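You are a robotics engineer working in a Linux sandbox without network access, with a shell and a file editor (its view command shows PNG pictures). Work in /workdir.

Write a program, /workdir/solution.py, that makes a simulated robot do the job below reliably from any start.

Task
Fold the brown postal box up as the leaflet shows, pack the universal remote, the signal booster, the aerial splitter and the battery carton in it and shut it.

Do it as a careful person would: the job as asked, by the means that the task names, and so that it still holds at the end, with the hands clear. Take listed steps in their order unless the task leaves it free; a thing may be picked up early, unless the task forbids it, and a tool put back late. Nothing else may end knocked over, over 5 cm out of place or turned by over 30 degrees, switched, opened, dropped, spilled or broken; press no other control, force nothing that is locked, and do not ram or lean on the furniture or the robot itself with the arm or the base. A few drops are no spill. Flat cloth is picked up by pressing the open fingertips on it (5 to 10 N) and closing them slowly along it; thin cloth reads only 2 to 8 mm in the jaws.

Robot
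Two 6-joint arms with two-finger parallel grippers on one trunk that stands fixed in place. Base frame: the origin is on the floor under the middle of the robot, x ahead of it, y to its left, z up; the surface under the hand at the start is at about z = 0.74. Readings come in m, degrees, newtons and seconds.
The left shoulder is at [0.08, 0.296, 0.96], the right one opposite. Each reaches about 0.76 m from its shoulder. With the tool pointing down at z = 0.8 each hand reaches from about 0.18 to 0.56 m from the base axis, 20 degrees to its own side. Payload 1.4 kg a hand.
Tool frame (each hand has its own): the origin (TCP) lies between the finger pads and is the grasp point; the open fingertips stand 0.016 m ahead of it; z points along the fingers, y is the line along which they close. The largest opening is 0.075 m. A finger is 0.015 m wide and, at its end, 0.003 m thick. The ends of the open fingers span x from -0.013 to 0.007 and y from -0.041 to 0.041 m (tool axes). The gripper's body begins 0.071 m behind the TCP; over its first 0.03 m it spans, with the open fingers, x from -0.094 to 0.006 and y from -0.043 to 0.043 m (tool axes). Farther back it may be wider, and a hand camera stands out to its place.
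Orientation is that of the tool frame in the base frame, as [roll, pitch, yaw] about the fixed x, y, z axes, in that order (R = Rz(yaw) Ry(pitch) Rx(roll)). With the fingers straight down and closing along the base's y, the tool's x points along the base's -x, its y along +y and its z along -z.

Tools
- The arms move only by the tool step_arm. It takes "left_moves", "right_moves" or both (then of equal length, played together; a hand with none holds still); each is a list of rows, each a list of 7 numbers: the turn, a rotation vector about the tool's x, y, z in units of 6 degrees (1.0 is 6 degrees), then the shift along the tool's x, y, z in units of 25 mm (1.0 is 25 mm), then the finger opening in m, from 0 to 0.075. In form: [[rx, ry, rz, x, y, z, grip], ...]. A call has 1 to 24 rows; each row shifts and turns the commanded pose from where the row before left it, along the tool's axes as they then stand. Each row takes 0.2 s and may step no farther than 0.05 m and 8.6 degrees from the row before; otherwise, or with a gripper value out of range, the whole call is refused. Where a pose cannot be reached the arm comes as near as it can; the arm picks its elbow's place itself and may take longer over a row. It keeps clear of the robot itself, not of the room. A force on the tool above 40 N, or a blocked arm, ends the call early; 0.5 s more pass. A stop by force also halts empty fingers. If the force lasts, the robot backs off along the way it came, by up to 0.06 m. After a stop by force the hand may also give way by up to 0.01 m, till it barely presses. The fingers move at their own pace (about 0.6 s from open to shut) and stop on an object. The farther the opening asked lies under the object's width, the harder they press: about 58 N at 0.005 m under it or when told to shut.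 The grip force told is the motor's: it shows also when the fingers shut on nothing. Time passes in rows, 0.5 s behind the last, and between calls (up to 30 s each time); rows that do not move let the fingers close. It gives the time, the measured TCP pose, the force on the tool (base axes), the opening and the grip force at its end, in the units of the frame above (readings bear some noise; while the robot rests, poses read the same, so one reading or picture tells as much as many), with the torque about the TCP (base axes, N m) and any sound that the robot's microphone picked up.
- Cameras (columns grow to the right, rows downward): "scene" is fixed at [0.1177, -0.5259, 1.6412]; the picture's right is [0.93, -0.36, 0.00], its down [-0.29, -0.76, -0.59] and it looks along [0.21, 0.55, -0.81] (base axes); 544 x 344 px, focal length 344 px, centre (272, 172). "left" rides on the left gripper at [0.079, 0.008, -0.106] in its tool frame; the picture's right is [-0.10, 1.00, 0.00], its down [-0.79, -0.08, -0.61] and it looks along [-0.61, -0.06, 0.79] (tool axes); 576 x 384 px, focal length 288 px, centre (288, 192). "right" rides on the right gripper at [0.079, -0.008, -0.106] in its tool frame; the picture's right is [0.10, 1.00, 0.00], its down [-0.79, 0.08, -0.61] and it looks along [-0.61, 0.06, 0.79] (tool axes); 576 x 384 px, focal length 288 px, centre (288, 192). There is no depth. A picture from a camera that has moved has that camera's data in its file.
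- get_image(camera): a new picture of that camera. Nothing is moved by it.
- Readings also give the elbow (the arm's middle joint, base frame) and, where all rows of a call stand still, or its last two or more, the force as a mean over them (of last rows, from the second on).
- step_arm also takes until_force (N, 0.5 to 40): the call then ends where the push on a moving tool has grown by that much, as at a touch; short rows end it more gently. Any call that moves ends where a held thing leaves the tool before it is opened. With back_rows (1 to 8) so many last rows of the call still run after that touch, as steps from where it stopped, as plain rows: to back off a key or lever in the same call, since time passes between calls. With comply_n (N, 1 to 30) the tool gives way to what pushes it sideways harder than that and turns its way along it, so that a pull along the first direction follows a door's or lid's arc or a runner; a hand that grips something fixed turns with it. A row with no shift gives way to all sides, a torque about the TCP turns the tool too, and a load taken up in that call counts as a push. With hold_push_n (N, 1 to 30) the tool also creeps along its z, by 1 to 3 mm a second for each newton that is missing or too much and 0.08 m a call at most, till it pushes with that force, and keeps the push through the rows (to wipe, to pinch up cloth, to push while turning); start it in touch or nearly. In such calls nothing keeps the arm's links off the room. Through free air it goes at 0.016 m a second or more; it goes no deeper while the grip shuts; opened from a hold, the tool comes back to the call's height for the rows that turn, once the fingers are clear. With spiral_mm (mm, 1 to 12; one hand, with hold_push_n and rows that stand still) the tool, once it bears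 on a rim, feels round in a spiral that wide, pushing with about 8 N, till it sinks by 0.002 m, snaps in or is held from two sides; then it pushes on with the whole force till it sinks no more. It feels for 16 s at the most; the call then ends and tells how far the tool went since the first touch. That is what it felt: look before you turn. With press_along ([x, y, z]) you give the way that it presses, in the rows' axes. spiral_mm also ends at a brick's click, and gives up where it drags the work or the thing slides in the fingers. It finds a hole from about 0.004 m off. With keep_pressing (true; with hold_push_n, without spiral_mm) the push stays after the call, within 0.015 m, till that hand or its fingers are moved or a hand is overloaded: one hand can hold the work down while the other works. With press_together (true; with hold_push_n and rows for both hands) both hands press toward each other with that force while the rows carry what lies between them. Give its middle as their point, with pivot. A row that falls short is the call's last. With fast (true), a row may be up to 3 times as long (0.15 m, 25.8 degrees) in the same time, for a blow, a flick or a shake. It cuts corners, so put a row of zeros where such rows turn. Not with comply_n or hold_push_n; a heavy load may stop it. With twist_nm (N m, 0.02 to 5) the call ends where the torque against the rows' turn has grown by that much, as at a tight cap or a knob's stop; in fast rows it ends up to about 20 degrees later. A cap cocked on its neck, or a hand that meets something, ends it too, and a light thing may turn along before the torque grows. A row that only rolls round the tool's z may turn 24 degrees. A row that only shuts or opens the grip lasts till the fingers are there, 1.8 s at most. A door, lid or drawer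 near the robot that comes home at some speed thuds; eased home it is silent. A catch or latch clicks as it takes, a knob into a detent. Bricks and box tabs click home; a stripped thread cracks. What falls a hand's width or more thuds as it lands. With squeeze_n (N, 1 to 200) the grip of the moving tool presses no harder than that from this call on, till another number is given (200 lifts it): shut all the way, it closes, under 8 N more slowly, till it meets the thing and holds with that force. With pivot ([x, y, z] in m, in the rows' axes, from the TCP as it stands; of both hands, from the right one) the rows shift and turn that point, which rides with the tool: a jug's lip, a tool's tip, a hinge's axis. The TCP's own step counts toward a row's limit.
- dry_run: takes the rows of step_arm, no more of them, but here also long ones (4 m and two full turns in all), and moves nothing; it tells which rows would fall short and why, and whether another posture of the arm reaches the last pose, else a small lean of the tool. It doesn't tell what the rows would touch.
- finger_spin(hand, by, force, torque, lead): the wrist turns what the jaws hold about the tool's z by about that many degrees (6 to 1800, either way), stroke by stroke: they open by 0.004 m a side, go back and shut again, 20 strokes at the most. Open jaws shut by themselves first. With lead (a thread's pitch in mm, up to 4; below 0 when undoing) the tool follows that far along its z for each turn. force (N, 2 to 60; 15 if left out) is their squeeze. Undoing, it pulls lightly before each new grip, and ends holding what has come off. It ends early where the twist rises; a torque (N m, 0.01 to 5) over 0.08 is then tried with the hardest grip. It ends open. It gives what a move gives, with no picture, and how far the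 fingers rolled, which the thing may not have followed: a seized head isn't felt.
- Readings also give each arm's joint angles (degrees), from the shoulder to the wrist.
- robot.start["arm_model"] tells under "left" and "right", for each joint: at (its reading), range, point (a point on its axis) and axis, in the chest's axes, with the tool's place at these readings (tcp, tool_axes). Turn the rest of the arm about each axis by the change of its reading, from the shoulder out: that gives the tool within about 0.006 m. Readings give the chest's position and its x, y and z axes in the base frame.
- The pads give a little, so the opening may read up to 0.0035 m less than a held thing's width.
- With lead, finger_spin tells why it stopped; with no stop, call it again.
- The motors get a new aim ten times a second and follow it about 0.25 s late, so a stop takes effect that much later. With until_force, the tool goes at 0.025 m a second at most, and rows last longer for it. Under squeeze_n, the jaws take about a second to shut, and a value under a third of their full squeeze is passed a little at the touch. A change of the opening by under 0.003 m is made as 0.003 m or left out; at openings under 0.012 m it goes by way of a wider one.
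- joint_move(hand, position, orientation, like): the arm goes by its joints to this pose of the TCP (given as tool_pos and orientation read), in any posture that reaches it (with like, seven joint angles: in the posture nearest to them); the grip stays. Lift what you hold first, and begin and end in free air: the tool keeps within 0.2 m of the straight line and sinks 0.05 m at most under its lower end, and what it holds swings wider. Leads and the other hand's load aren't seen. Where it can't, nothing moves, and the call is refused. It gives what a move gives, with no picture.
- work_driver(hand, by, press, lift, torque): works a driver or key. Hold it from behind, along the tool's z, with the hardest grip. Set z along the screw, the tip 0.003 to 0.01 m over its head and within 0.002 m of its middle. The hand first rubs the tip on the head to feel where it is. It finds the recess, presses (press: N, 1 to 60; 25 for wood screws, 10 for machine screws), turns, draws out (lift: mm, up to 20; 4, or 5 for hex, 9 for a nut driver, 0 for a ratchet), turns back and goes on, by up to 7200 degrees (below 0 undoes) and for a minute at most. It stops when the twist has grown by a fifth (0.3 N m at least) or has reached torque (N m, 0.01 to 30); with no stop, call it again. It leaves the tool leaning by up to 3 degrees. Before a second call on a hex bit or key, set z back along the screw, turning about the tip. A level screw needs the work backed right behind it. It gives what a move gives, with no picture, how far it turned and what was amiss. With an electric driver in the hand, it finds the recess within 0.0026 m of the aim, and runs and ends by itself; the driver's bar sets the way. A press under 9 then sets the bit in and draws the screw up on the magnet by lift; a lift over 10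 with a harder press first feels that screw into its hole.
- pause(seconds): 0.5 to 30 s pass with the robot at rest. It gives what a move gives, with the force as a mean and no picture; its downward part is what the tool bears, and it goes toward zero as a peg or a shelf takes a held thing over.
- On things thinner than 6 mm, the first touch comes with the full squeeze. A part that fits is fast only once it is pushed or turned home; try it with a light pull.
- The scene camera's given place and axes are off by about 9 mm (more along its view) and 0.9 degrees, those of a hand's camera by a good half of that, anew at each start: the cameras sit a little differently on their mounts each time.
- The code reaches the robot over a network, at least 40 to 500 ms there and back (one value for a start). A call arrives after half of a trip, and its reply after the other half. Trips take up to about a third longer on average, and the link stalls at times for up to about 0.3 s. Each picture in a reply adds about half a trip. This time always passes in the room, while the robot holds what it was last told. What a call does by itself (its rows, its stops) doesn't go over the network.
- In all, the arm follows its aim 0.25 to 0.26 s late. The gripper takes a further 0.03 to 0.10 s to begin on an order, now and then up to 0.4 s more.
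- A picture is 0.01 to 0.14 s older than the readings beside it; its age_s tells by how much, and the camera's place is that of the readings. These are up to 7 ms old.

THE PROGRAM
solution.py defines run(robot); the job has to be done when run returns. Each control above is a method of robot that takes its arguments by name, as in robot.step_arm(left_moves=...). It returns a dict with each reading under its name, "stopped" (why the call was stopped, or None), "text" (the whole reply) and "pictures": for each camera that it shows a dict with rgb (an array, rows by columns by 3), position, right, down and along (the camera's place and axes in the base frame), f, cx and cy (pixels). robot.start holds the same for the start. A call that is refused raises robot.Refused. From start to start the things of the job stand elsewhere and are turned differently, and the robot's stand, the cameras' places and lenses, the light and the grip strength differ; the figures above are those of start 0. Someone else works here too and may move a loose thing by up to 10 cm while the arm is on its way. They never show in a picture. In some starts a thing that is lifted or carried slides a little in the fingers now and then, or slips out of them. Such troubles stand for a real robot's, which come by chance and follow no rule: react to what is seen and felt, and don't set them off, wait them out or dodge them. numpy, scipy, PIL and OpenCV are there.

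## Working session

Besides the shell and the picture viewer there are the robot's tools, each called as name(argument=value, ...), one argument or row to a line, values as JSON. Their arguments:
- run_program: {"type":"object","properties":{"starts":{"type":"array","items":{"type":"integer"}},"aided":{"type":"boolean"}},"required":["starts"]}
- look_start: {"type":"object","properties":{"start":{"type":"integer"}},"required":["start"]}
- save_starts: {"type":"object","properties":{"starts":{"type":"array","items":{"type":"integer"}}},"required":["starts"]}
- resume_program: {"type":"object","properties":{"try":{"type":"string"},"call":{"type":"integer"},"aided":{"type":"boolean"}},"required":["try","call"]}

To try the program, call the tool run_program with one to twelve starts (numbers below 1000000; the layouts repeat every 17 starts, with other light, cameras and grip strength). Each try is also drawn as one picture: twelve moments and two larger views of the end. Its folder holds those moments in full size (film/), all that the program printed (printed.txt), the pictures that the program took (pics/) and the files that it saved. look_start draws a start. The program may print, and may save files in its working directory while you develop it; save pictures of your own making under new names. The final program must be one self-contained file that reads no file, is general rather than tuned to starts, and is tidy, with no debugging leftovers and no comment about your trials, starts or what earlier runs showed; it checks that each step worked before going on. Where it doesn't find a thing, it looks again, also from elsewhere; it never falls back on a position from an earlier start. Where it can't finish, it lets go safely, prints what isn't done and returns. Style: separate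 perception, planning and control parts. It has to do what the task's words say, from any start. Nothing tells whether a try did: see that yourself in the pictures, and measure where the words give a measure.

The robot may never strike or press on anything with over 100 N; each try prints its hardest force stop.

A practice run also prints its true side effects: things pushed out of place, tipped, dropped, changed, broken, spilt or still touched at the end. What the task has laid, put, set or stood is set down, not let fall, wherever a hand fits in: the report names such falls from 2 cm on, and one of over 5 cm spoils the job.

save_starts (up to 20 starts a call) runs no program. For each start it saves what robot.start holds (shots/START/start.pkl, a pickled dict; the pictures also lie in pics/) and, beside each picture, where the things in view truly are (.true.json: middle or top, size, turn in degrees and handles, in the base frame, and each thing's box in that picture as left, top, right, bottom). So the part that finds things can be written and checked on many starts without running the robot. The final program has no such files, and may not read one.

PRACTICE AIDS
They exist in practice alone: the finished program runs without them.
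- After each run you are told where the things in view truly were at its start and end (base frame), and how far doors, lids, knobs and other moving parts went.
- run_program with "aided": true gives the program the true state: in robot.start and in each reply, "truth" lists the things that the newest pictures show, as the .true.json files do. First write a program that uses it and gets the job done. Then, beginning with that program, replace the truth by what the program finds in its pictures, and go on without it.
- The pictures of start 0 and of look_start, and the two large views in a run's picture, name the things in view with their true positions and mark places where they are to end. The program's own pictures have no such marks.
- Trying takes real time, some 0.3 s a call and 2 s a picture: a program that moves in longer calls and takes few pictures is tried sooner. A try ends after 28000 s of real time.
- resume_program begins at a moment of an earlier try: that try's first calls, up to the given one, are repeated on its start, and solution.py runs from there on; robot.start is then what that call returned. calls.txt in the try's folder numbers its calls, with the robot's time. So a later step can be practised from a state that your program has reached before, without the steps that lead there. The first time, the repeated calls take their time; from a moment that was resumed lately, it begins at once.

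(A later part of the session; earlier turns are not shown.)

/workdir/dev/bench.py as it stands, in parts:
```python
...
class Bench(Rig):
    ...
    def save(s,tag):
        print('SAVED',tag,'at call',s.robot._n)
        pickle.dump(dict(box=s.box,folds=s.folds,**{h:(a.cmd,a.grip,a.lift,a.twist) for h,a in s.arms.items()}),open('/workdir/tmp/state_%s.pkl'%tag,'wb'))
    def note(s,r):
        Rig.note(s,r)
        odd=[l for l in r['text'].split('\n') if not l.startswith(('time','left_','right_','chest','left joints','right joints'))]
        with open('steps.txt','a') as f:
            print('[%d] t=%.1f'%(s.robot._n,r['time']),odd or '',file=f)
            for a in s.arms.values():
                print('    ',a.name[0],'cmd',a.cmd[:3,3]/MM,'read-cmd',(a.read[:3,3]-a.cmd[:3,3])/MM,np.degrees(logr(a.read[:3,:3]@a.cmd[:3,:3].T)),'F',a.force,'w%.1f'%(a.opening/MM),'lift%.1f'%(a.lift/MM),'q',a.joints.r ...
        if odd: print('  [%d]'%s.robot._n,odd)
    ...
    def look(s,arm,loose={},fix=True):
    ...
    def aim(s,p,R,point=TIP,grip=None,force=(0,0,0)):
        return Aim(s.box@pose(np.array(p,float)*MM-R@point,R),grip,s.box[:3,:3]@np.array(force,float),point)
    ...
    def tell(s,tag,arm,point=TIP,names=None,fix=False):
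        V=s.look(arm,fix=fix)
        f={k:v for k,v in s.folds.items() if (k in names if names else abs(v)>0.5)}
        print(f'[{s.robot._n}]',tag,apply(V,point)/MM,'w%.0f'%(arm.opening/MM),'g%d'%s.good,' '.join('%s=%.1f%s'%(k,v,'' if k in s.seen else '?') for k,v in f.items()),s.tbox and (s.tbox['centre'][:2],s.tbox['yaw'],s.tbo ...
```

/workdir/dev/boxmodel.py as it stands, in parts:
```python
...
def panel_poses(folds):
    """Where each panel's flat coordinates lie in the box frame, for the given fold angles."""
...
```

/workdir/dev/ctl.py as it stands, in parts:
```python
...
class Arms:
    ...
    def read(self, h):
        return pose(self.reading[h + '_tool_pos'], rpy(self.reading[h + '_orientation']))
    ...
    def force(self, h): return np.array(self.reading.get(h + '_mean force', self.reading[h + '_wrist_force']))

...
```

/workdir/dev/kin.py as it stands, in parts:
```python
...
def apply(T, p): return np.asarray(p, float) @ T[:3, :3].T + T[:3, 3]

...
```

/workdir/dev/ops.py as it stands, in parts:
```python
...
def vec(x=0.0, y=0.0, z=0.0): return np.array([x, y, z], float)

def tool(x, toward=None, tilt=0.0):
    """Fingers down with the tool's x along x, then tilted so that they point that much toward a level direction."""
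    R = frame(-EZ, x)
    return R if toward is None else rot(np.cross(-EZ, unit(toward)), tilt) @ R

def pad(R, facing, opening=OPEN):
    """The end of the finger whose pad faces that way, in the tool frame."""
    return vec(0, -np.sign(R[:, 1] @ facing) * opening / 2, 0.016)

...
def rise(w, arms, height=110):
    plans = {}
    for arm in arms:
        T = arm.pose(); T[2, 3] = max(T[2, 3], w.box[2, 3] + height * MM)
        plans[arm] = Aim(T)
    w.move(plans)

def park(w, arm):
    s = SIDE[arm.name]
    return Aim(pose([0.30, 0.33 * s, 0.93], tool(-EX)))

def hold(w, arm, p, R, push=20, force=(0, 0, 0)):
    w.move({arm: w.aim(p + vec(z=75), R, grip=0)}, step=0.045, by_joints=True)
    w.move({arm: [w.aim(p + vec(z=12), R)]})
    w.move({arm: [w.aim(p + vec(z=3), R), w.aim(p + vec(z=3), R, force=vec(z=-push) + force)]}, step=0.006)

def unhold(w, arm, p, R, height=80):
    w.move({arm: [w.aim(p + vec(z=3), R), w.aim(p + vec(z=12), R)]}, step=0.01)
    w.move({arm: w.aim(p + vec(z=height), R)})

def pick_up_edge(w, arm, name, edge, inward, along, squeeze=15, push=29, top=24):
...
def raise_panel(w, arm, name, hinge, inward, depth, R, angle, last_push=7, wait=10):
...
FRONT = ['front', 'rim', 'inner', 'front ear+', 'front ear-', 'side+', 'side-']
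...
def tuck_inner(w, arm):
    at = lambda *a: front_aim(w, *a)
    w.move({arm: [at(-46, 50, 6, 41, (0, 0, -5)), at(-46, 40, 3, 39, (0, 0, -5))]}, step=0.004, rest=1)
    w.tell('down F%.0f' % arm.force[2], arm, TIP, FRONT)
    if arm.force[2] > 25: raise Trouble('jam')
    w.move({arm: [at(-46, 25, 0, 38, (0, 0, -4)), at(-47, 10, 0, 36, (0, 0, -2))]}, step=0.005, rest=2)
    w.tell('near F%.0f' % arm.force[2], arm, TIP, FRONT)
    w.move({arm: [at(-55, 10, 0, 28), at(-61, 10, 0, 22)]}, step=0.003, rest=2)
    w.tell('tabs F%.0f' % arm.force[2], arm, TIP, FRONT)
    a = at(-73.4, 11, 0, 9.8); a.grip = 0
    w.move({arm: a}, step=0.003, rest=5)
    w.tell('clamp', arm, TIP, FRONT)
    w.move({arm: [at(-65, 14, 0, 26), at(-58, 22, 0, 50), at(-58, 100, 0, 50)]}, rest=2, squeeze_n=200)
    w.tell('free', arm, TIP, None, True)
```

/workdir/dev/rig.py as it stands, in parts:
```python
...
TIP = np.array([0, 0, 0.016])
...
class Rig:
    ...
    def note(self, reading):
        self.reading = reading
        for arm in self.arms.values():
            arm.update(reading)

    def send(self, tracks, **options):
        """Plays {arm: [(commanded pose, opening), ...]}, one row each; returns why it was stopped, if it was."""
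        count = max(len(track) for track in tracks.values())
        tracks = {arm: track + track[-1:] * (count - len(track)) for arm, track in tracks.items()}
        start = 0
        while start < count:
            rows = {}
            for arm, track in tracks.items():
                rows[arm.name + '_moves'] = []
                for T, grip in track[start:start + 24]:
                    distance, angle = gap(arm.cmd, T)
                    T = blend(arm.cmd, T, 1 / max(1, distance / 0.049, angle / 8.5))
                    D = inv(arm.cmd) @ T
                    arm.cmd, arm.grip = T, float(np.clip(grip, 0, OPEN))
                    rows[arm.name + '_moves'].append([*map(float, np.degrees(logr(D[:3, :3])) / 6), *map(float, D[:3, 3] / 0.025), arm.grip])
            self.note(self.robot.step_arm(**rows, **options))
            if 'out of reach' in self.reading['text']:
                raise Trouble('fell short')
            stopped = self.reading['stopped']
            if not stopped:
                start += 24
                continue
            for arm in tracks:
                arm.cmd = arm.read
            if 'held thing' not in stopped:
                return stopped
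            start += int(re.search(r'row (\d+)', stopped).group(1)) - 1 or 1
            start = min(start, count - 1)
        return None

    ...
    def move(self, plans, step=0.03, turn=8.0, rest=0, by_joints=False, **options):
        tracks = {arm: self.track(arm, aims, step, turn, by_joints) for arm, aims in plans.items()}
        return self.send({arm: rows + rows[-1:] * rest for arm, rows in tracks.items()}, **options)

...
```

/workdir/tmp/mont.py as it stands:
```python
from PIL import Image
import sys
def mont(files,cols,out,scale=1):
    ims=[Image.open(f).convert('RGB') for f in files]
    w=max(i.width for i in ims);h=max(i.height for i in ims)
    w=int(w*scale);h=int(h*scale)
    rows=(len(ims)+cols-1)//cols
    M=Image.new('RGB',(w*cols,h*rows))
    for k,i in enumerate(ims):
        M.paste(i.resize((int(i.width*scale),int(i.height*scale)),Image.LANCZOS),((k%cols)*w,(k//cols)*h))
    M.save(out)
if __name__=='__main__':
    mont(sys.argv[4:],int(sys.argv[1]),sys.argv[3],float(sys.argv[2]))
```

```bash
cd /workdir
cat >> dev/ops.py <<'E'

def press_top(w, arm):
    R = tool(-EY)
    at = lambda z, push=0: w.aim(vec(0, -76, z), R, force=vec(z=-push), grip=0)
    w.move({arm: [at(90), at(64)]}, rest=2, by_joints=True); w.look(arm)
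    for push in (10, 20, 30):
        w.move({arm: [at(54), at(52, push)]} if push == 10 else {arm: at(52, push)}, step=0.004, rest=4)
        w.tell('top F%.0f' % arm.force[2], arm, TIP, FRONT[:3])
    w.move({arm: [at(54), at(100)]}, rest=1)
    w.tell('free', arm, TIP, FRONT, True)

def swing_lid(w, arm, top=48):
    s = -w.far; name = 'wing' + '+-'[s < 0]
    def at(a, grip, up=0):
        T = panel_poses({**w.folds, 'back': a, 'lid': 0})
        p = apply(T[name], vec(s * 112, 215, 1.5) * MM) / MM
        return w.aim(p + vec(z=up), tool(EY, -EY, 36 - a), TIP, grip)
    w.move({arm: at(0, 0.04, 50)}, step=0.045, by_joints=True, rest=2); w.look(arm)
    w.move({arm: [at(0, 0.04), at(0, 0)]}, rest=4)
    w.move({arm: [at(a, 0) for a in np.linspace(6, top, 8)]}, step=0.025, rest=3)
    w.tell('swung', arm, TIP, ['back', 'lid', name])
    w.move({arm: [at(a, 0) for a in np.linspace(top, 20, 5)] + [at(20, 0.04)]}, step=0.025, rest=3)
    w.move({arm: at(20, 0.04, 60)}, rest=1)
    w.tell('free', arm, TIP, ['back', 'lid', name])
E
cat > solution.py <<'E'
import sys; sys.path.insert(0,'/workdir/dev')
from bench import *
from ops import *
def run(robot):
    w=Bench(robot,'f'); F,L=w.F,w.L
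    unhold(w,L,vec(20,15),tool(vec(-w.far),-EY,32),100)
    w.move({L:park(w,L)},by_joints=True,step=0.045)
    press_top(w,F); w.save('g')
    RH=tool(vec(-w.far),EY,32); p=vec(15,150)
    for s in (1,-1):
        inward=vec(-s); name='wing'+'+-'[s<0]
        w.move({F:w.aim(vec(15,60,130),RH,grip=0)},by_joints=True)
        pick_up_edge(w,L,name,vec(s*138.4,228),inward,EY)
        R=tool(EY,inward*8-EY*15,17)
        w.move({L:w.aim(vec(s*148,238,25),R,pad(R,inward))})
        hold(w,F,p,RH)
        raise_panel(w,L,name,vec(s*96.8,238),inward,41.6,R,170,8,12)
        rise(w,[L]); unhold(w,F,p,RH)
    w.save('h')
    w.move({F:w.aim(vec(15,60,130),RH,grip=0)},by_joints=True)
    pick_up_edge(w,L,'flap',vec(15,325),-EY,vec(1))
    R=tool(vec(1),-EY,8)
    w.move({L:w.aim(vec(15,335,25),R,pad(R,-EY))})
    hold(w,F,p,RH)
    raise_panel(w,L,'flap',vec(15,283.5),-EY,41.5,R,180,12,18)
    rise(w,[L]); unhold(w,F,p,RH); w.save('i')
E
```

```text
(no output)
```

resume_program(
  try="027_start0",
  call=149,
  aided=true,
)

```text
start 0: the program ran to its end; ended at 368 s after 88 calls; force stops 2, the hardest at 52 N; side effects: none; picture: runs/028_start0/film.png
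truly, at the start (base frame, m): brown postal box middle [0.321, 0.082, 0.741], turned -177.0 degrees; universal remote middle [0.435, 0.46, 0.749], turned -163.0 degrees; brown postal box inside top [0.321, 0.081, 0.743], turned -177.0 degrees; signal booster middle [0.614, -0.173, 0.751], turned -76.0 degrees; aerial splitter middle [0.363, -0.322, 0.748], turned 140.0 degrees; battery carton middle [0.243, 0.437, 0.748], turned -157.0 degrees; brown postal box inner wall middle [0.312, 0.244, 0.741], turned to -0.0 degrees (shut 90.0, open 0.0); brown postal box wall top middle [0.314, 0.216, 0.741], turned to -0.0 degrees (shut 90.0, open 0.0); brown postal box lid flap middle [0.337, -0.221, 0.741], turned to 0.0 degrees (shut 90.0, open 0.0); brown postal box front wall middle [0.315, 0.188, 0.741], turned to -0.0 degrees (shut 90.0, open 0.0); brown postal box left front ear middle [0.441, 0.196, 0.741], turned to -0.0 degrees (shut 90.0, open 0.0); brown postal box right front ear middle [0.189, 0.183, 0.741], turned to -0.0 degrees (shut 90.0, open 0.0); brown postal box left side middle [0.447, 0.089, 0.741], turned to 0.0 degrees (shut 90.0, open 0.0); brown postal box right side middle [0.195, 0.075, 0.741], turned to 0.0 degrees (shut 90.0, open 0.0); brown postal box right lid wing middle [0.217, -0.134, 0.741], turned to 0.0 degrees (shut 90.0, open 0.0); brown postal box lid middle [0.332, -0.125, 0.741], turned to 0.0 degrees (shut 90.0, open 0.0)
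truly, at the end (base frame, m): brown postal box middle [0.378, 0.047, 0.742], turned -179.0 degrees; brown postal box inside top [0.378, 0.045, 0.743], turned -179.0 degrees; signal booster middle [0.614, -0.173, 0.751], turned -76.0 degrees; aerial splitter middle [0.362, -0.334, 0.748], turned 156.0 degrees; battery carton middle [0.243, 0.437, 0.748], turned -157.0 degrees; brown postal box back wall middle [0.381, -0.059, 0.741], turned to -0.0 degrees (shut 90.0, open 0.0); brown postal box lid flap middle [0.386, -0.256, 0.748], turned to 19.9 degrees (shut 90.0, open 0.0); brown postal box right back ear middle [0.306, -0.036, 0.767], turned to 85.2 degrees (shut 90.0, open 0.0); brown postal box lid middle [0.384, -0.16, 0.741], turned to 0.0 degrees (shut 90.0, open 0.0); brown postal box left back ear middle [0.456, -0.03, 0.767], turned to 87.9 degrees (shut 90.0, open 0.0); brown postal box right lid wing middle [0.269, -0.166, 0.748], turned to 19.9 degrees (shut 90.0, open 0.0); brown postal box left lid wing middle [0.499, -0.161, 0.745], turned to 11.8 degrees (shut 90.0, open 0.0); brown postal box right side middle [0.276, 0.044, 0.766], turned to 88.7 degrees (shut 90.0, open 0.0); brown postal box left side middle [0.481, 0.049, 0.766], turned to 86.9 degrees (shut 90.0, open 0.0); brown postal box inner wall middle [0.376, 0.135, 0.794], turned to 61.9 degrees (shut 90.0, open 0.0); brown postal box right front ear middle [0.304, 0.125, 0.767], turned to 86.2 degrees (shut 90.0, open 0.0)
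truly, parts that move: brown postal box inner wall turns from 90 (shut) to 0 (open) degrees: -0 at the start, -0 to 110.4 on the way, 61.9 at the end; brown postal box wall top turns from 90 (shut) to 0 (open) degrees: -0 at the start, -0 to 98 on the way, 49.1 at the end; brown postal box lid flap turns from 90 (shut) to 0 (open) degrees: 0 at the start, 0 to 20.3 on the way, 19.9 at the end; brown postal box front wall turns from 90 (shut) to 0 (open) degrees: -0 at the start, -0 to 90.5 on the way, 50.6 at the end; brown postal box left front ear turns from 90 (shut) to 0 (open) degrees: -0 at the start, -0 to 92.1 on the way, 85.8 at the end; brown postal box right front ear turns from 90 (shut) to 0 (open) degrees: -0 at the start, -0 to 91.6 on the way, 86.2 at the end; brown postal box left side turns from 90 (shut) to 0 (open) degrees: 0 at the start, 0 to 90.5 on the way, 86.9 at the end; brown postal box right side turns from 90 (shut) to 0 (open) degrees: 0 at the start, 0 to 90.5 on the way, 88.7 at the end
4 rim=49.1 inner=62.2 side+=89.0 front ear+=86.5 side-=87.1 front ear-=85.8 ([0.379, 0.052], -180.0, 0)
SAVED g at call 14
[23] rolled [ 66.5 202.1   1.4] w54 g68 wing+=5.5 ([0.378, 0.052], -180.0, 0)
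[25] let go [ 71.2 206.7  26.5] w75 g68 wing+=5.5 ([0.378, 0.053], 180.0, 0)
[34] pushed F22 [135.5 212.6  14.1] w75 g88 wing+=20.4 ([0.379, 0.051], -177.0, 0)
[36] free [118.4 214.4  26.2] w75 g151 front=51.3? rim=49.1? inner=62.1? side+=88.8 front ear+=86.3 back ear+=85.4 wing+=19.9 side-=87.0 front ear-=85.8? back ear-=88.4 ([0.379, 0.051], -176.0, 0)
[48] rolled [-76.1 198.8   2.3] w40 g56 wing-=5.4 ([0.38, 0.05], -175.0, 0)
[50] let go [-74.4 206.1  23.8] w75 g172 wing-=5.4 ([0.381, 0.05], -175.0, 0)
[59] pushed F7 [-137.7  211.4    8.9] w75 g147 wing-=13.2 ([0.378, 0.049], -178.0, 0)
[61] free [-118.6  214.5   18.7] w75 g141 front=51.1? rim=49.1? inner=62.0 side+=88.8 front ear+=86.3? back ear+=85.4 wing+=19.9 side-=86.9 front ear-=85.8? back ear-=88.0 wing-=11.8 ([0.378, 0.049], -178.0, 0)
SAVED h at call 64
  [71] ['stops so far: 1, the hardest at 44 N', 'stopped in row 4 (right hand): the force on the tool passed its limit at 44 N (the readings are from after the stop); the commanded pose is now the measured one']
  [72] ['stops so far: 2, the hardest at 52 N', 'stopped in row 3 (right hand): the force on the tool passed its limit at 52 N (the readings are from after the stop); the commanded pose is now the measured one']
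[73] rolled [ 21.8 230.   16.1] w71 g78 flap=-0.0 ([0.378, 0.047], -178.0, 0)
  [74] ['stops so far: 2, the hardest at 52 N']
[75] let go [ 22.6 260.1  19.5] w75 g96 flap=0.1 ([0.377, 0.045], -178.0, 0)
  [76] ['stops so far: 2, the hardest at 52 N']
  [77] ['stops so far: 2, the hardest at 52 N']
  [78] ['stops so far: 2, the hardest at 52 N']
  [79] ['stops so far: 2, the hardest at 52 N']
  [80] ['stops so far: 2, the hardest at 52 N']
  [82] ['stops so far: 2, the hardest at 52 N']
  [83] ['stops so far: 2, the hardest at 52 N']
[84] pushed F27 [ 21.4 322.   16.1] w75 g80 flap=20.3 ([0.378, 0.047], -179.0, 0)
  [85] ['stops so far: 2, the hardest at 52 N']
[86] free [ 21.  305.3  24. ] w75 g60 front=50.6 rim=49.1? inner=61.9 flap=19.9 side+=88.7 front ear+=86.3? back ear+=85.2 wing+=19.9 side-=86.9 front ear-=85.8? back ear-=87.9 wing-=11.8 ([0.378, 0.047], -179.0, 0)
  [87] ['stops so far: 2, the hardest at 52 N']
  [88] ['stops so far: 2, the hardest at 52 N']
  [89] ['stops so far: 2, the hardest at 52 N']
SAVED i at call 89
```

```bash
cd /workdir; head -8 runs/028*/printed.txt
```

```text
[8] top F14 [ -0.6 -76.5  53.2] w0 g182 front=51.9 rim=54.1 inner=67.7 ([0.379, 0.052], -180.0, 0)
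[10] top F25 [ -0.5 -76.3  52.9] w0 g185 front=52.6 rim=50.6 inner=71.5 ([0.379, 0.052], -180.0, 0)
[12] top F29 [ -0.5 -75.9  52.8] w0 g181 front=53.2 rim=49.2 inner=72.9 ([0.379, 0.052], -180.0, 0)
[14] free [ -0.2 -76.3  96.3] w0 g230 front=51.4 rim=49.1 inner=62.2 side+=89.0 front ear+=86.5 side-=87.1 front ear-=85.8 ([0.379, 0.052], -180.0, 0)
SAVED g at call 14
[23] rolled [ 66.5 202.1   1.4] w54 g68 wing+=5.5 ([0.378, 0.052], -180.0, 0)
[25] let go [ 71.2 206.7  26.5] w75 g68 wing+=5.5 ([0.378, 0.053], 180.0, 0)
[34] pushed F22 [135.5 212.6  14.1] w75 g88 wing+=20.4 ([0.379, 0.051], -177.0, 0)
```

```bash
cd /workdir && sed -i "s/'left joints','right joints'))\]/'left joints','right joints','stops so far'))]/" dev/bench.py && P=runs/028_start0/pics; python - <<'E'
import pickle,sys
sys.path.insert(0,'dev')
from PIL import Image
L=pickle.load(open('runs/028_start0/log.pkl','rb'))
print([(e['n'],e['cam'],round(e['folds']['front'])) for e in L])
for k,e in enumerate(L): Image.fromarray(e['pic']['rgb']).save('tmp/l%d.png'%e['n'])
E
grep -A2 -E '^\[(17|19|21|22)\]' runs/028*/steps.txt | grep -v '^--' | grep -v '^     l' | cut -c1-170; python tmp/mont.py 3 0.9 tmp/m.png tmp/l6.png tmp/l18.png tmp/l20.png tmp/l23.png tmp/l45.png tmp/l70.png
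```

```text
[(6, 'left', 52), (8, 'left', 52), (10, 'left', 53), (12, 'left', 53), (14, 'left', 51), (18, 'right', 51), (20, 'right', 51), (23, 'right', 51), (25, 'right', 51), (31, 'right', 51), (34, 'right', 51), (36, 'right', 51), (43, 'right', 51), (45, 'right', 51), (48, 'right', 51), (50, 'right', 51), (56, 'right', 51), (59, 'right', 51), (61, 'right', 51), (68, 'right', 51), (70, 'right', 51), (73, 'right', 51), (75, 'right', 51), (81, 'right', 51), (84, 'right', 51), (86, 'right', 51)]
[17] t=257.6 
     r cmd [ 271.9 -177.8  770.6] read-cmd [ 0.7 21.1  1.1] [8.8 2.5 0.2] F [ 0.2 -0.   0.8] w74.8 lift-0.8 q [ 37.  17. 137.  19.  83. -49.]
[19] t=259.2 
     r cmd [ 270.  -175.1  762.8] read-cmd [-0.3 22.1  0.9] [8.8 2.6 0.3] F [-1.3 -1.4  1.5] w74.8 lift1.1 q [ 38.  19. 137.  18.  83. -48.]
[21] t=262.2 
     r cmd [ 244.2 -169.   746.7] read-cmd [21.6 16.   8.4] [ 4.9 -3.8  0.1] F [ 1.  -4.7 26.2] w74.8 lift-0.6 q [ 39.  21. 137.  17.  84. -47.]
[22] t=265.2 
     r cmd [ 313.6 -153.9  748. ] read-cmd [-23.2   2.6  20.8] [ 1.   7.6 -4.3] F [-1.  -3.2 24.1] w54.4 lift-0.6 q [ 29.  39. 107.  53.  71. -61.]
```

View /workdir/tmp/m.png

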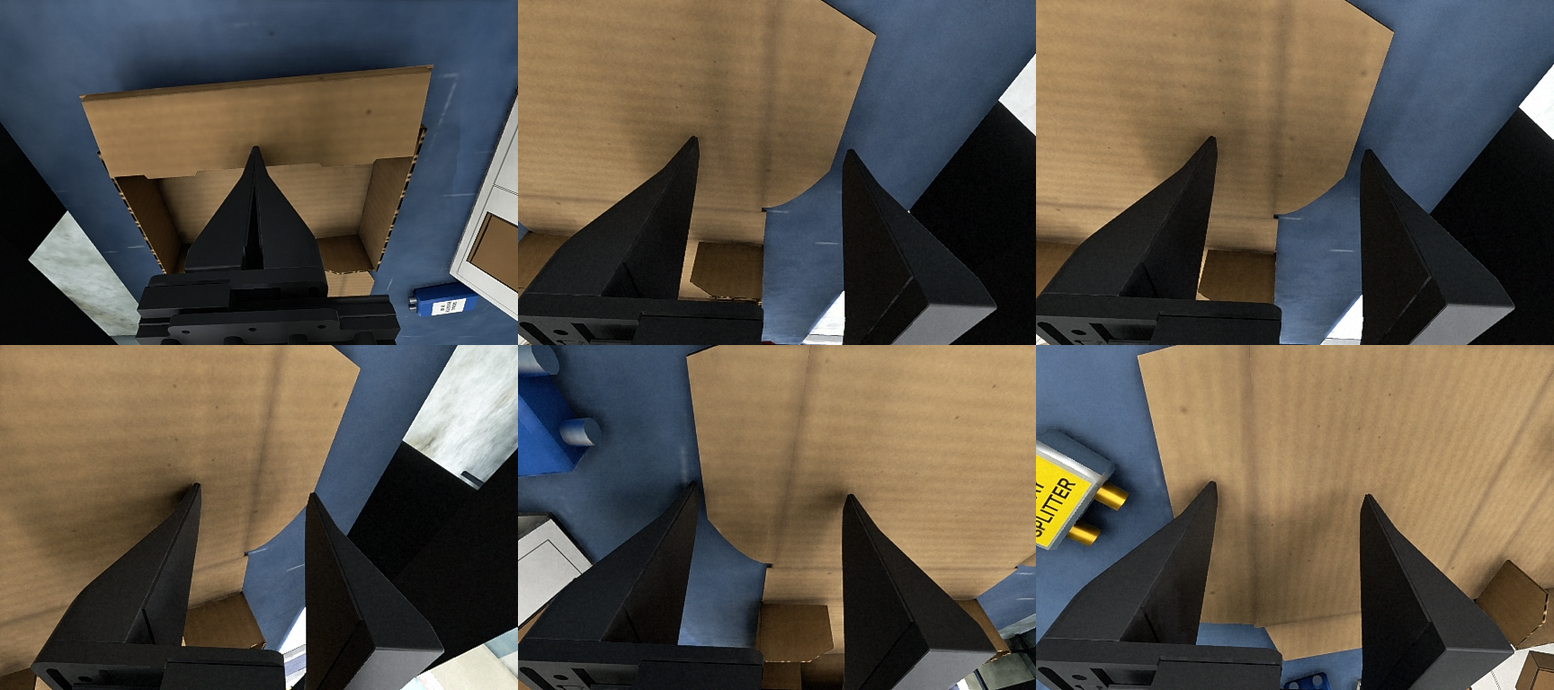

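```bash
cd /workdir
python - <<'E'
s=open('dev/rig.py').read()
s=s.replace('''            for arm in tracks:
                arm.cmd = arm.read
''','''            for arm in self.arms.values():
                tracks.setdefault(arm, [(arm.cmd, arm.grip)] * count)
                arm.cmd = arm.read
''')
open('dev/rig.py','w').write(s)
s=open('dev/ops.py').read()
s=s.replace('''    w.move({arm: [at(-65, 14, 0, 26), at(-58, 22, 0, 50), at(-58, 100, 0, 50)]}, rest=2, squeeze_n=200)
    w.tell('free', arm, TIP, None, True)

def press_top''','''    for z in (8, 4, 0, -4):
        a = at(-73.4, z, 0, 9.8); a.grip = 0
        w.move({arm: a}, step=0.002, rest=2)
        w.tell('drawn F%.0f' % arm.force[2], arm, TIP, FRONT[:3])
    w.move({arm: [at(-73.4, 11, 0, 9.8), at(-71, 11, 0, 15)]}, rest=5)
    w.tell('loose', arm, TIP, FRONT[:3])
    w.move({arm: [at(-71, 60, 0, 15), at(-76, 60, 0, 0), at(-76, 60, 0, 0), at(-76, 54, 0, 0), at(-76, 52, 0, 0, (0, 0, -12))]}, rest=2)
    w.tell('top F%.0f' % arm.force[2], arm, TIP, FRONT[:3])
    w.move({arm: at(-76, 52, 0, 0, (0, 0, -28))}, rest=3, step=0.004)
    w.tell('top F%.0f' % arm.force[2], arm, TIP, FRONT[:3])
    w.move({arm: [at(-76, 54, 0, 0), at(-76, 100, 0, 0)]}, rest=2)
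    w.robot.pause(seconds=20)
    w.tell('free', arm, TIP, None, True)

def press_top''')
open('dev/ops.py','w').write(s)
E
cat > solution.py <<'E'
import sys; sys.path.insert(0,'/workdir/dev')
from bench import *
from ops import *
def run(robot):
    w=Bench(robot,'e'); F,L=w.F,w.L
    tuck_inner(w,F); w.save('f')
E
```

```text
(no output)
```

resume_program(
  try="026_start0",
  call=138,
  aided=true,
)

```text
start 0: the program ran to its end; ended at 264 s after 26 calls; force stops 1, the hardest at 40 N; side effects: wj box is still touched; wj box front is still touched; wj box inner is still touched; picture: runs/029_start0/film.png
truly, at the start (base frame, m): brown postal box middle [0.321, 0.082, 0.741], turned -177.0 degrees; universal remote middle [0.435, 0.46, 0.749], turned -163.0 degrees; brown postal box inside top [0.321, 0.081, 0.743], turned -177.0 degrees; signal booster middle [0.614, -0.173, 0.751], turned -76.0 degrees; aerial splitter middle [0.363, -0.322, 0.748], turned 140.0 degrees; battery carton middle [0.243, 0.437, 0.748], turned -157.0 degrees; brown postal box inner wall middle [0.312, 0.244, 0.741], turned to -0.0 degrees (shut 90.0, open 0.0); brown postal box wall top middle [0.314, 0.216, 0.741], turned to -0.0 degrees (shut 90.0, open 0.0); brown postal box lid flap middle [0.337, -0.221, 0.741], turned to 0.0 degrees (shut 90.0, open 0.0); brown postal box front wall middle [0.315, 0.188, 0.741], turned to -0.0 degrees (shut 90.0, open 0.0); brown postal box left front ear middle [0.441, 0.196, 0.741], turned to -0.0 degrees (shut 90.0, open 0.0); brown postal box right front ear middle [0.189, 0.183, 0.741], turned to -0.0 degrees (shut 90.0, open 0.0); brown postal box left side middle [0.447, 0.089, 0.741],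 turned to 0.0 degrees (shut 90.0, open 0.0); brown postal box right side middle [0.195, 0.075, 0.741], turned to 0.0 degrees (shut 90.0, open 0.0); brown postal box right lid wing middle [0.217, -0.134, 0.741], turned to 0.0 degrees (shut 90.0, open 0.0); brown postal box lid middle [0.332, -0.125, 0.741], turned to 0.0 degrees (shut 90.0, open 0.0)
truly, at the end (base frame, m): brown postal box middle [0.386, 0.09, 0.784], turned -179.0 degrees; universal remote middle [0.435, 0.46, 0.749], turned -163.0 degrees; brown postal box inside top [0.386, 0.088, 0.785], turned -179.0 degrees; signal booster middle [0.614, -0.173, 0.751], turned -76.0 degrees; aerial splitter middle [0.363, -0.322, 0.748], turned 140.0 degrees; battery carton middle [0.243, 0.437, 0.748], turned -157.0 degrees; brown postal box inner wall middle [0.383, 0.154, 0.83], turned to 117.9 degrees (shut 90.0, open 0.0); brown postal box front wall middle [0.383, 0.162, 0.828], turned to 90.1 degrees (shut 90.0, open 0.0); brown postal box wall top middle [0.382, 0.153, 0.853], turned to 57.9 degrees (shut 90.0, open 0.0); brown postal box right back ear middle [0.312, 0.005, 0.784], turned to 85.2 degrees (shut 90.0, open 0.0); brown postal box back wall middle [0.388, -0.013, 0.759], turned to 6.2 degrees (shut 90.0, open 0.0); brown postal box left back ear middle [0.461, 0.007, 0.79], turned to 86.1 degrees (shut 90.0, open 0.0); brown postal box left side middle [0.487, 0.085, 0.811], turned to 88.3 degrees (shut 90.0, open 0.0); brown postal box lid middle [0.39, -0.114, 0.751], turned to 5.3 degrees (shut 90.0, open 0.0); brown postal box right lid wing middle [0.274, -0.119, 0.747], turned to 0.4 degrees (shut 90.0, open 0.0); brown postal box left lid wing middle [0.506, -0.115, 0.755],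 turned to 0.0 degrees (shut 90.0, open 0.0)
truly, parts that move: brown postal box inner wall turns from 90 (shut) to 0 (open) degrees: -0 at the start, -0 to 117.9 on the way, 117.9 at the end; brown postal box wall top turns from 90 (shut) to 0 (open) degrees: -0 at the start, -0 to 98 on the way, 57.9 at the end; brown postal box lid flap turns from 90 (shut) to 0 (open) degrees: 0 at the start, 0 to 0 on the way, 0 at the end; brown postal box front wall turns from 90 (shut) to 0 (open) degrees: -0 at the start, -0 to 90.5 on the way, 90.1 at the end; brown postal box left front ear turns from 90 (shut) to 0 (open) degrees: -0 at the start, -0 to 92.1 on the way, 89.7 at the end; brown postal box right front ear turns from 90 (shut) to 0 (open) degrees: -0 at the start, -0 to 91.7 on the way, 89.7 at the end; brown postal box left side turns from 90 (shut) to 0 (open) degrees: 0 at the start, 0 to 90.5 on the way, 88.3 at the end; brown postal box right side turns from 90 (shut) to 0 (open) degrees: 0 at the start, 0 to 0 on the way, 0 at the end
[3] down F5 [ 10.8 -65.9  39.5] w38 g23 front=88.9 rim=85.4 inner=29.8 side+=87.5? front ear+=91.0 side-=88.6 front ear-=92.1 ([0.379, 0.052], -180.0, 0)
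[5] near F7 [ 13.7 -66.5  12.3] w35 g26 front=90.5 rim=98.0 inner=48.1 side+=87.5? front ear+=91.6 side-=90.5 front ear-=91.9 ([0.379, 0.052], -180.0, 0)
  [6] ['stopped in row 5 (left hand): the held thing left the tool; the commanded pose is now the measured one']
[8] tabs F2 [ 13.7 -73.7  11. ] w22 g25 front=88.5 rim=82.5 inner=81.3 side+=87.5? front ear+=89.5 side-=88.9 front ear-=89.5 ([0.379, 0.052], -180.0, 0)
[10] clamp [ 13.3 -79.   11.3] w8 g28 front=90.0 rim=70.2 inner=110.0 side+=87.5? front ear+=89.6 side-=88.3 front ear-=89.6 ([0.379, 0.052], -180.0, 0)
[12] drawn F8 [ 13.  -79.1  11.2] w8 g29 front=90.0 rim=70.2 inner=110.0 ([0.379, 0.052], -180.0, 0)
[14] drawn F16 [ 13.2 -79.1  10.9] w8 g28 front=90.0 rim=70.1 inner=110.0 ([0.379, 0.052], -180.0, 0)
[16] drawn F22 [ 13.2 -79.1  11. ] w8 g28 front=90.0 rim=70.1 inner=110.1 ([0.379, 0.052], -180.0, 0)
[18] drawn F29 [ 13.5 -79.1  10.9] w8 g29 front=90.0 rim=70.3 inner=109.9 ([0.379, 0.052], -180.0, 0)
  [19] ['stopped in row 2 (left hand): the force on the tool passed its limit at 40 N (the readings are from after the stop); the commanded pose is now the measured one']
[20] loose [ 14.4 -79.7   4.5] w18 g31 front=89.8 rim=69.7 inner=108.6 ([0.379, 0.052], -180.0, 0)
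[22] top F-4 [ 13.5 -78.3  36.8] w9 g20 front=90.0 rim=69.5 inner=110.5 ([0.381, 0.064], -180.0, 5)
[24] top F-2 [  4.4 -77.9  34.7] w8 g23 front=89.9 rim=70.9 inner=109.3 ([0.385, 0.066], -180.0, 3)
[27] free [  9.3 -70.5  86. ] w11 g44 front=90.1 rim=57.9 inner=117.9 back=6.2 lid=5.3 side+=87.5? front ear+=89.7 back ear+=85.2 side-=88.3 front ear-=89.7 back ear-=86.1 ([0.386, 0.09], -179.0, 15)
SAVED f at call 27
```

```bash
cd /workdir && python - <<'E'
s=open('dev/ops.py').read()
a=s.index("    for z in (8, 4, 0, -4):"); b=s.index("    w.tell('top F%.0f' % arm.force[2], arm, TIP, FRONT[:3])\n    w.move({arm: at(-76, 52, 0, 0, (0, 0, -28))}")
s=s[:a]+'''    for z, q in ((10, 20), (8, 12), (7, 7)):
        a = at(-73.4, z, 0, 9.8); a.grip = 0
        w.move({arm: a}, step=0.002, rest=6, squeeze_n=q)
        w.tell('drawn F%.0f g%.0f' % (arm.force[2], arm.squeeze), arm, TIP, FRONT[:3])
    w.move({arm: [at(-73.4, 11, 0, 9.8), at(-68, 12, 0, 22), at(-68, 62, 0, 22)]}, rest=1, squeeze_n=200)
    w.move({arm: [at(-76, 62, 0, 0), at(-76, 54, 0, 0), at(-76, 52, 0, 0, (0, 0, -12))]}, rest=2, step=0.005)
'''+s[b:]
open('dev/ops.py','w').write(s)
E
```

```text
(no output)
```

resume_program(
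  try="026_start0",
  call=138,
  aided=true,
)

```text
start 0: the program ran to its end; ended at 265 s after 23 calls; force stops 0; side effects: wj box is still touched; picture: runs/030_start0/film.png
truly, at the start (base frame, m): brown postal box middle [0.321, 0.082, 0.741], turned -177.0 degrees; universal remote middle [0.435, 0.46, 0.749], turned -163.0 degrees; brown postal box inside top [0.321, 0.081, 0.743], turned -177.0 degrees; signal booster middle [0.614, -0.173, 0.751], turned -76.0 degrees; aerial splitter middle [0.363, -0.322, 0.748], turned 140.0 degrees; battery carton middle [0.243, 0.437, 0.748], turned -157.0 degrees; brown postal box inner wall middle [0.312, 0.244, 0.741], turned to -0.0 degrees (shut 90.0, open 0.0); brown postal box wall top middle [0.314, 0.216, 0.741], turned to -0.0 degrees (shut 90.0, open 0.0); brown postal box lid flap middle [0.337, -0.221, 0.741], turned to 0.0 degrees (shut 90.0, open 0.0); brown postal box front wall middle [0.315, 0.188, 0.741], turned to -0.0 degrees (shut 90.0, open 0.0); brown postal box left front ear middle [0.441, 0.196, 0.741], turned to -0.0 degrees (shut 90.0, open 0.0); brown postal box right front ear middle [0.189, 0.183, 0.741], turned to -0.0 degrees (shut 90.0, open 0.0); brown postal box left side middle [0.447, 0.089, 0.741], turned to 0.0 degrees (shut 90.0, open 0.0); brown postal box right side middle [0.195, 0.075, 0.741], turned to 0.0 degrees (shut 90.0, open 0.0); brown postal box right lid wing middle [0.217, -0.134, 0.741], turned to 0.0 degrees (shut 90.0, open 0.0); brown postal box lid middle [0.332, -0.125, 0.741], turned to 0.0 degrees (shut 90.0, open 0.0)
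truly, at the end (base frame, m): brown postal box middle [0.379, 0.052, 0.741], turned -180.0 degrees; universal remote middle [0.435, 0.46, 0.749], turned -163.0 degrees; brown postal box inside top [0.379, 0.05, 0.743], turned -180.0 degrees; signal booster middle [0.614, -0.173, 0.751], turned -76.0 degrees; aerial splitter middle [0.363, -0.322, 0.748], turned 140.0 degrees; battery carton middle [0.243, 0.437, 0.748], turned -157.0 degrees; brown postal box wall top middle [0.379, 0.13, 0.791], turned to 90.4 degrees (shut 90.0, open 0.0); brown postal box right back ear middle [0.305, -0.029, 0.766], turned to 85.4 degrees (shut 90.0, open 0.0); brown postal box back wall middle [0.379, -0.054, 0.742], turned to 0.0 degrees (shut 90.0, open 0.0); brown postal box inner wall middle [0.379, 0.127, 0.766], turned to 88.8 degrees (shut 90.0, open 0.0); brown postal box front wall middle [0.379, 0.134, 0.766], turned to 89.4 degrees (shut 90.0, open 0.0); brown postal box left back ear middle [0.453, -0.027, 0.766], turned to 88.4 degrees (shut 90.0, open 0.0); brown postal box left side middle [0.481, 0.052, 0.766], turned to 89.2 degrees (shut 90.0, open 0.0); brown postal box lid middle [0.379, -0.155, 0.742], turned to -0.0 degrees (shut 90.0, open 0.0); brown postal box right lid wing middle [0.263, -0.159, 0.742], turned to 0.1 degrees (shut 90.0, open 0.0); brown postal box left lid wing middle [0.495, -0.158, 0.742], turned to 0.0 degrees (shut 90.0, open 0.0)
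truly, parts that move: brown postal box inner wall turns from 90 (shut) to 0 (open) degrees: -0 at the start, -0 to 109.7 on the way, 88.8 at the end; brown postal box wall top turns from 90 (shut) to 0 (open) degrees: -0 at the start, -0 to 98 on the way, 90.4 at the end; brown postal box lid flap turns from 90 (shut) to 0 (open) degrees: 0 at the start, 0 to 0 on the way, 0 at the end; brown postal box front wall turns from 90 (shut) to 0 (open) degrees: -0 at the start, -0 to 90.6 on the way, 89.4 at the end; brown postal box left front ear turns from 90 (shut) to 0 (open) degrees: -0 at the start, -0 to 92 on the way, 89.6 at the end; brown postal box right front ear turns from 90 (shut) to 0 (open) degrees: -0 at the start, -0 to 91.8 on the way, 89.6 at the end; brown postal box left side turns from 90 (shut) to 0 (open) degrees: 0 at the start, 0 to 90.4 on the way, 89.2 at the end; brown postal box right side turns from 90 (shut) to 0 (open) degrees: 0 at the start, 0 to 0 on the way, 0 at the end
[3] down F5 [ 10.8 -66.6  39.4] w38 g38 front=88.3 rim=86.4 inner=29.9 side+=87.5? front ear+=90.6 side-=88.7 front ear-=91.3 ([0.379, 0.052], -180.0, 0)
[5] near F6 [ 13.4 -66.5  13. ] w35 g28 front=90.5 rim=98.0 inner=47.6 side+=87.5? front ear+=91.7 side-=90.4 front ear-=91.9 ([0.379, 0.052], -180.0, 0)
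  [6] ['stopped in row 5 (left hand): the held thing left the tool; the commanded pose is now the measured one']
[8] tabs F4 [ 13.4 -73.4  11.9] w22 g21 front=88.5 rim=83.1 inner=80.3 side+=87.5? front ear+=89.5 side-=89.0 front ear-=89.5 ([0.379, 0.052], -180.0, 0)
[10] clamp [ 12.7 -79.1  11.5] w8 g28 front=90.0 rim=70.5 inner=109.7 side+=87.5? front ear+=89.6 side-=88.4 front ear-=89.6 ([0.379, 0.052], -180.0, 0)
[12] drawn F6 g20 [ 12.6 -79.   11.3] w9 g28 front=90.0 rim=70.5 inner=109.6 ([0.379, 0.052], -180.0, 0)
[14] drawn F8 g13 [ 12.4 -79.   11.4] w9 g28 front=89.9 rim=70.7 inner=109.4 ([0.379, 0.052], -180.0, 0)
[16] drawn F8 g7 [ 12.6 -79.   11. ] w9 g28 front=89.8 rim=75.3 inner=105.0 ([0.379, 0.052], -180.0, 0)
  [18] ['heard: click, click']
[19] top F18 [ 13.5 -77.7  53.4] w0 g47 front=89.5 rim=81.6 inner=97.5 ([0.379, 0.052], -180.0, 0)
[21] top F29 [ 13.5 -77.2  52.4] w0 g47 front=89.8 rim=90.3 inner=88.9 ([0.379, 0.052], -180.0, 0)
[24] free [ 12.9 -75.8  96.9] w0 g58 front=89.4 rim=90.4 inner=88.8 side+=87.5? front ear+=89.6 back ear+=85.4 side-=89.2 front ear-=89.6 back ear-=88.4 ([0.379, 0.052], -180.0, 0)
SAVED f at call 24
```

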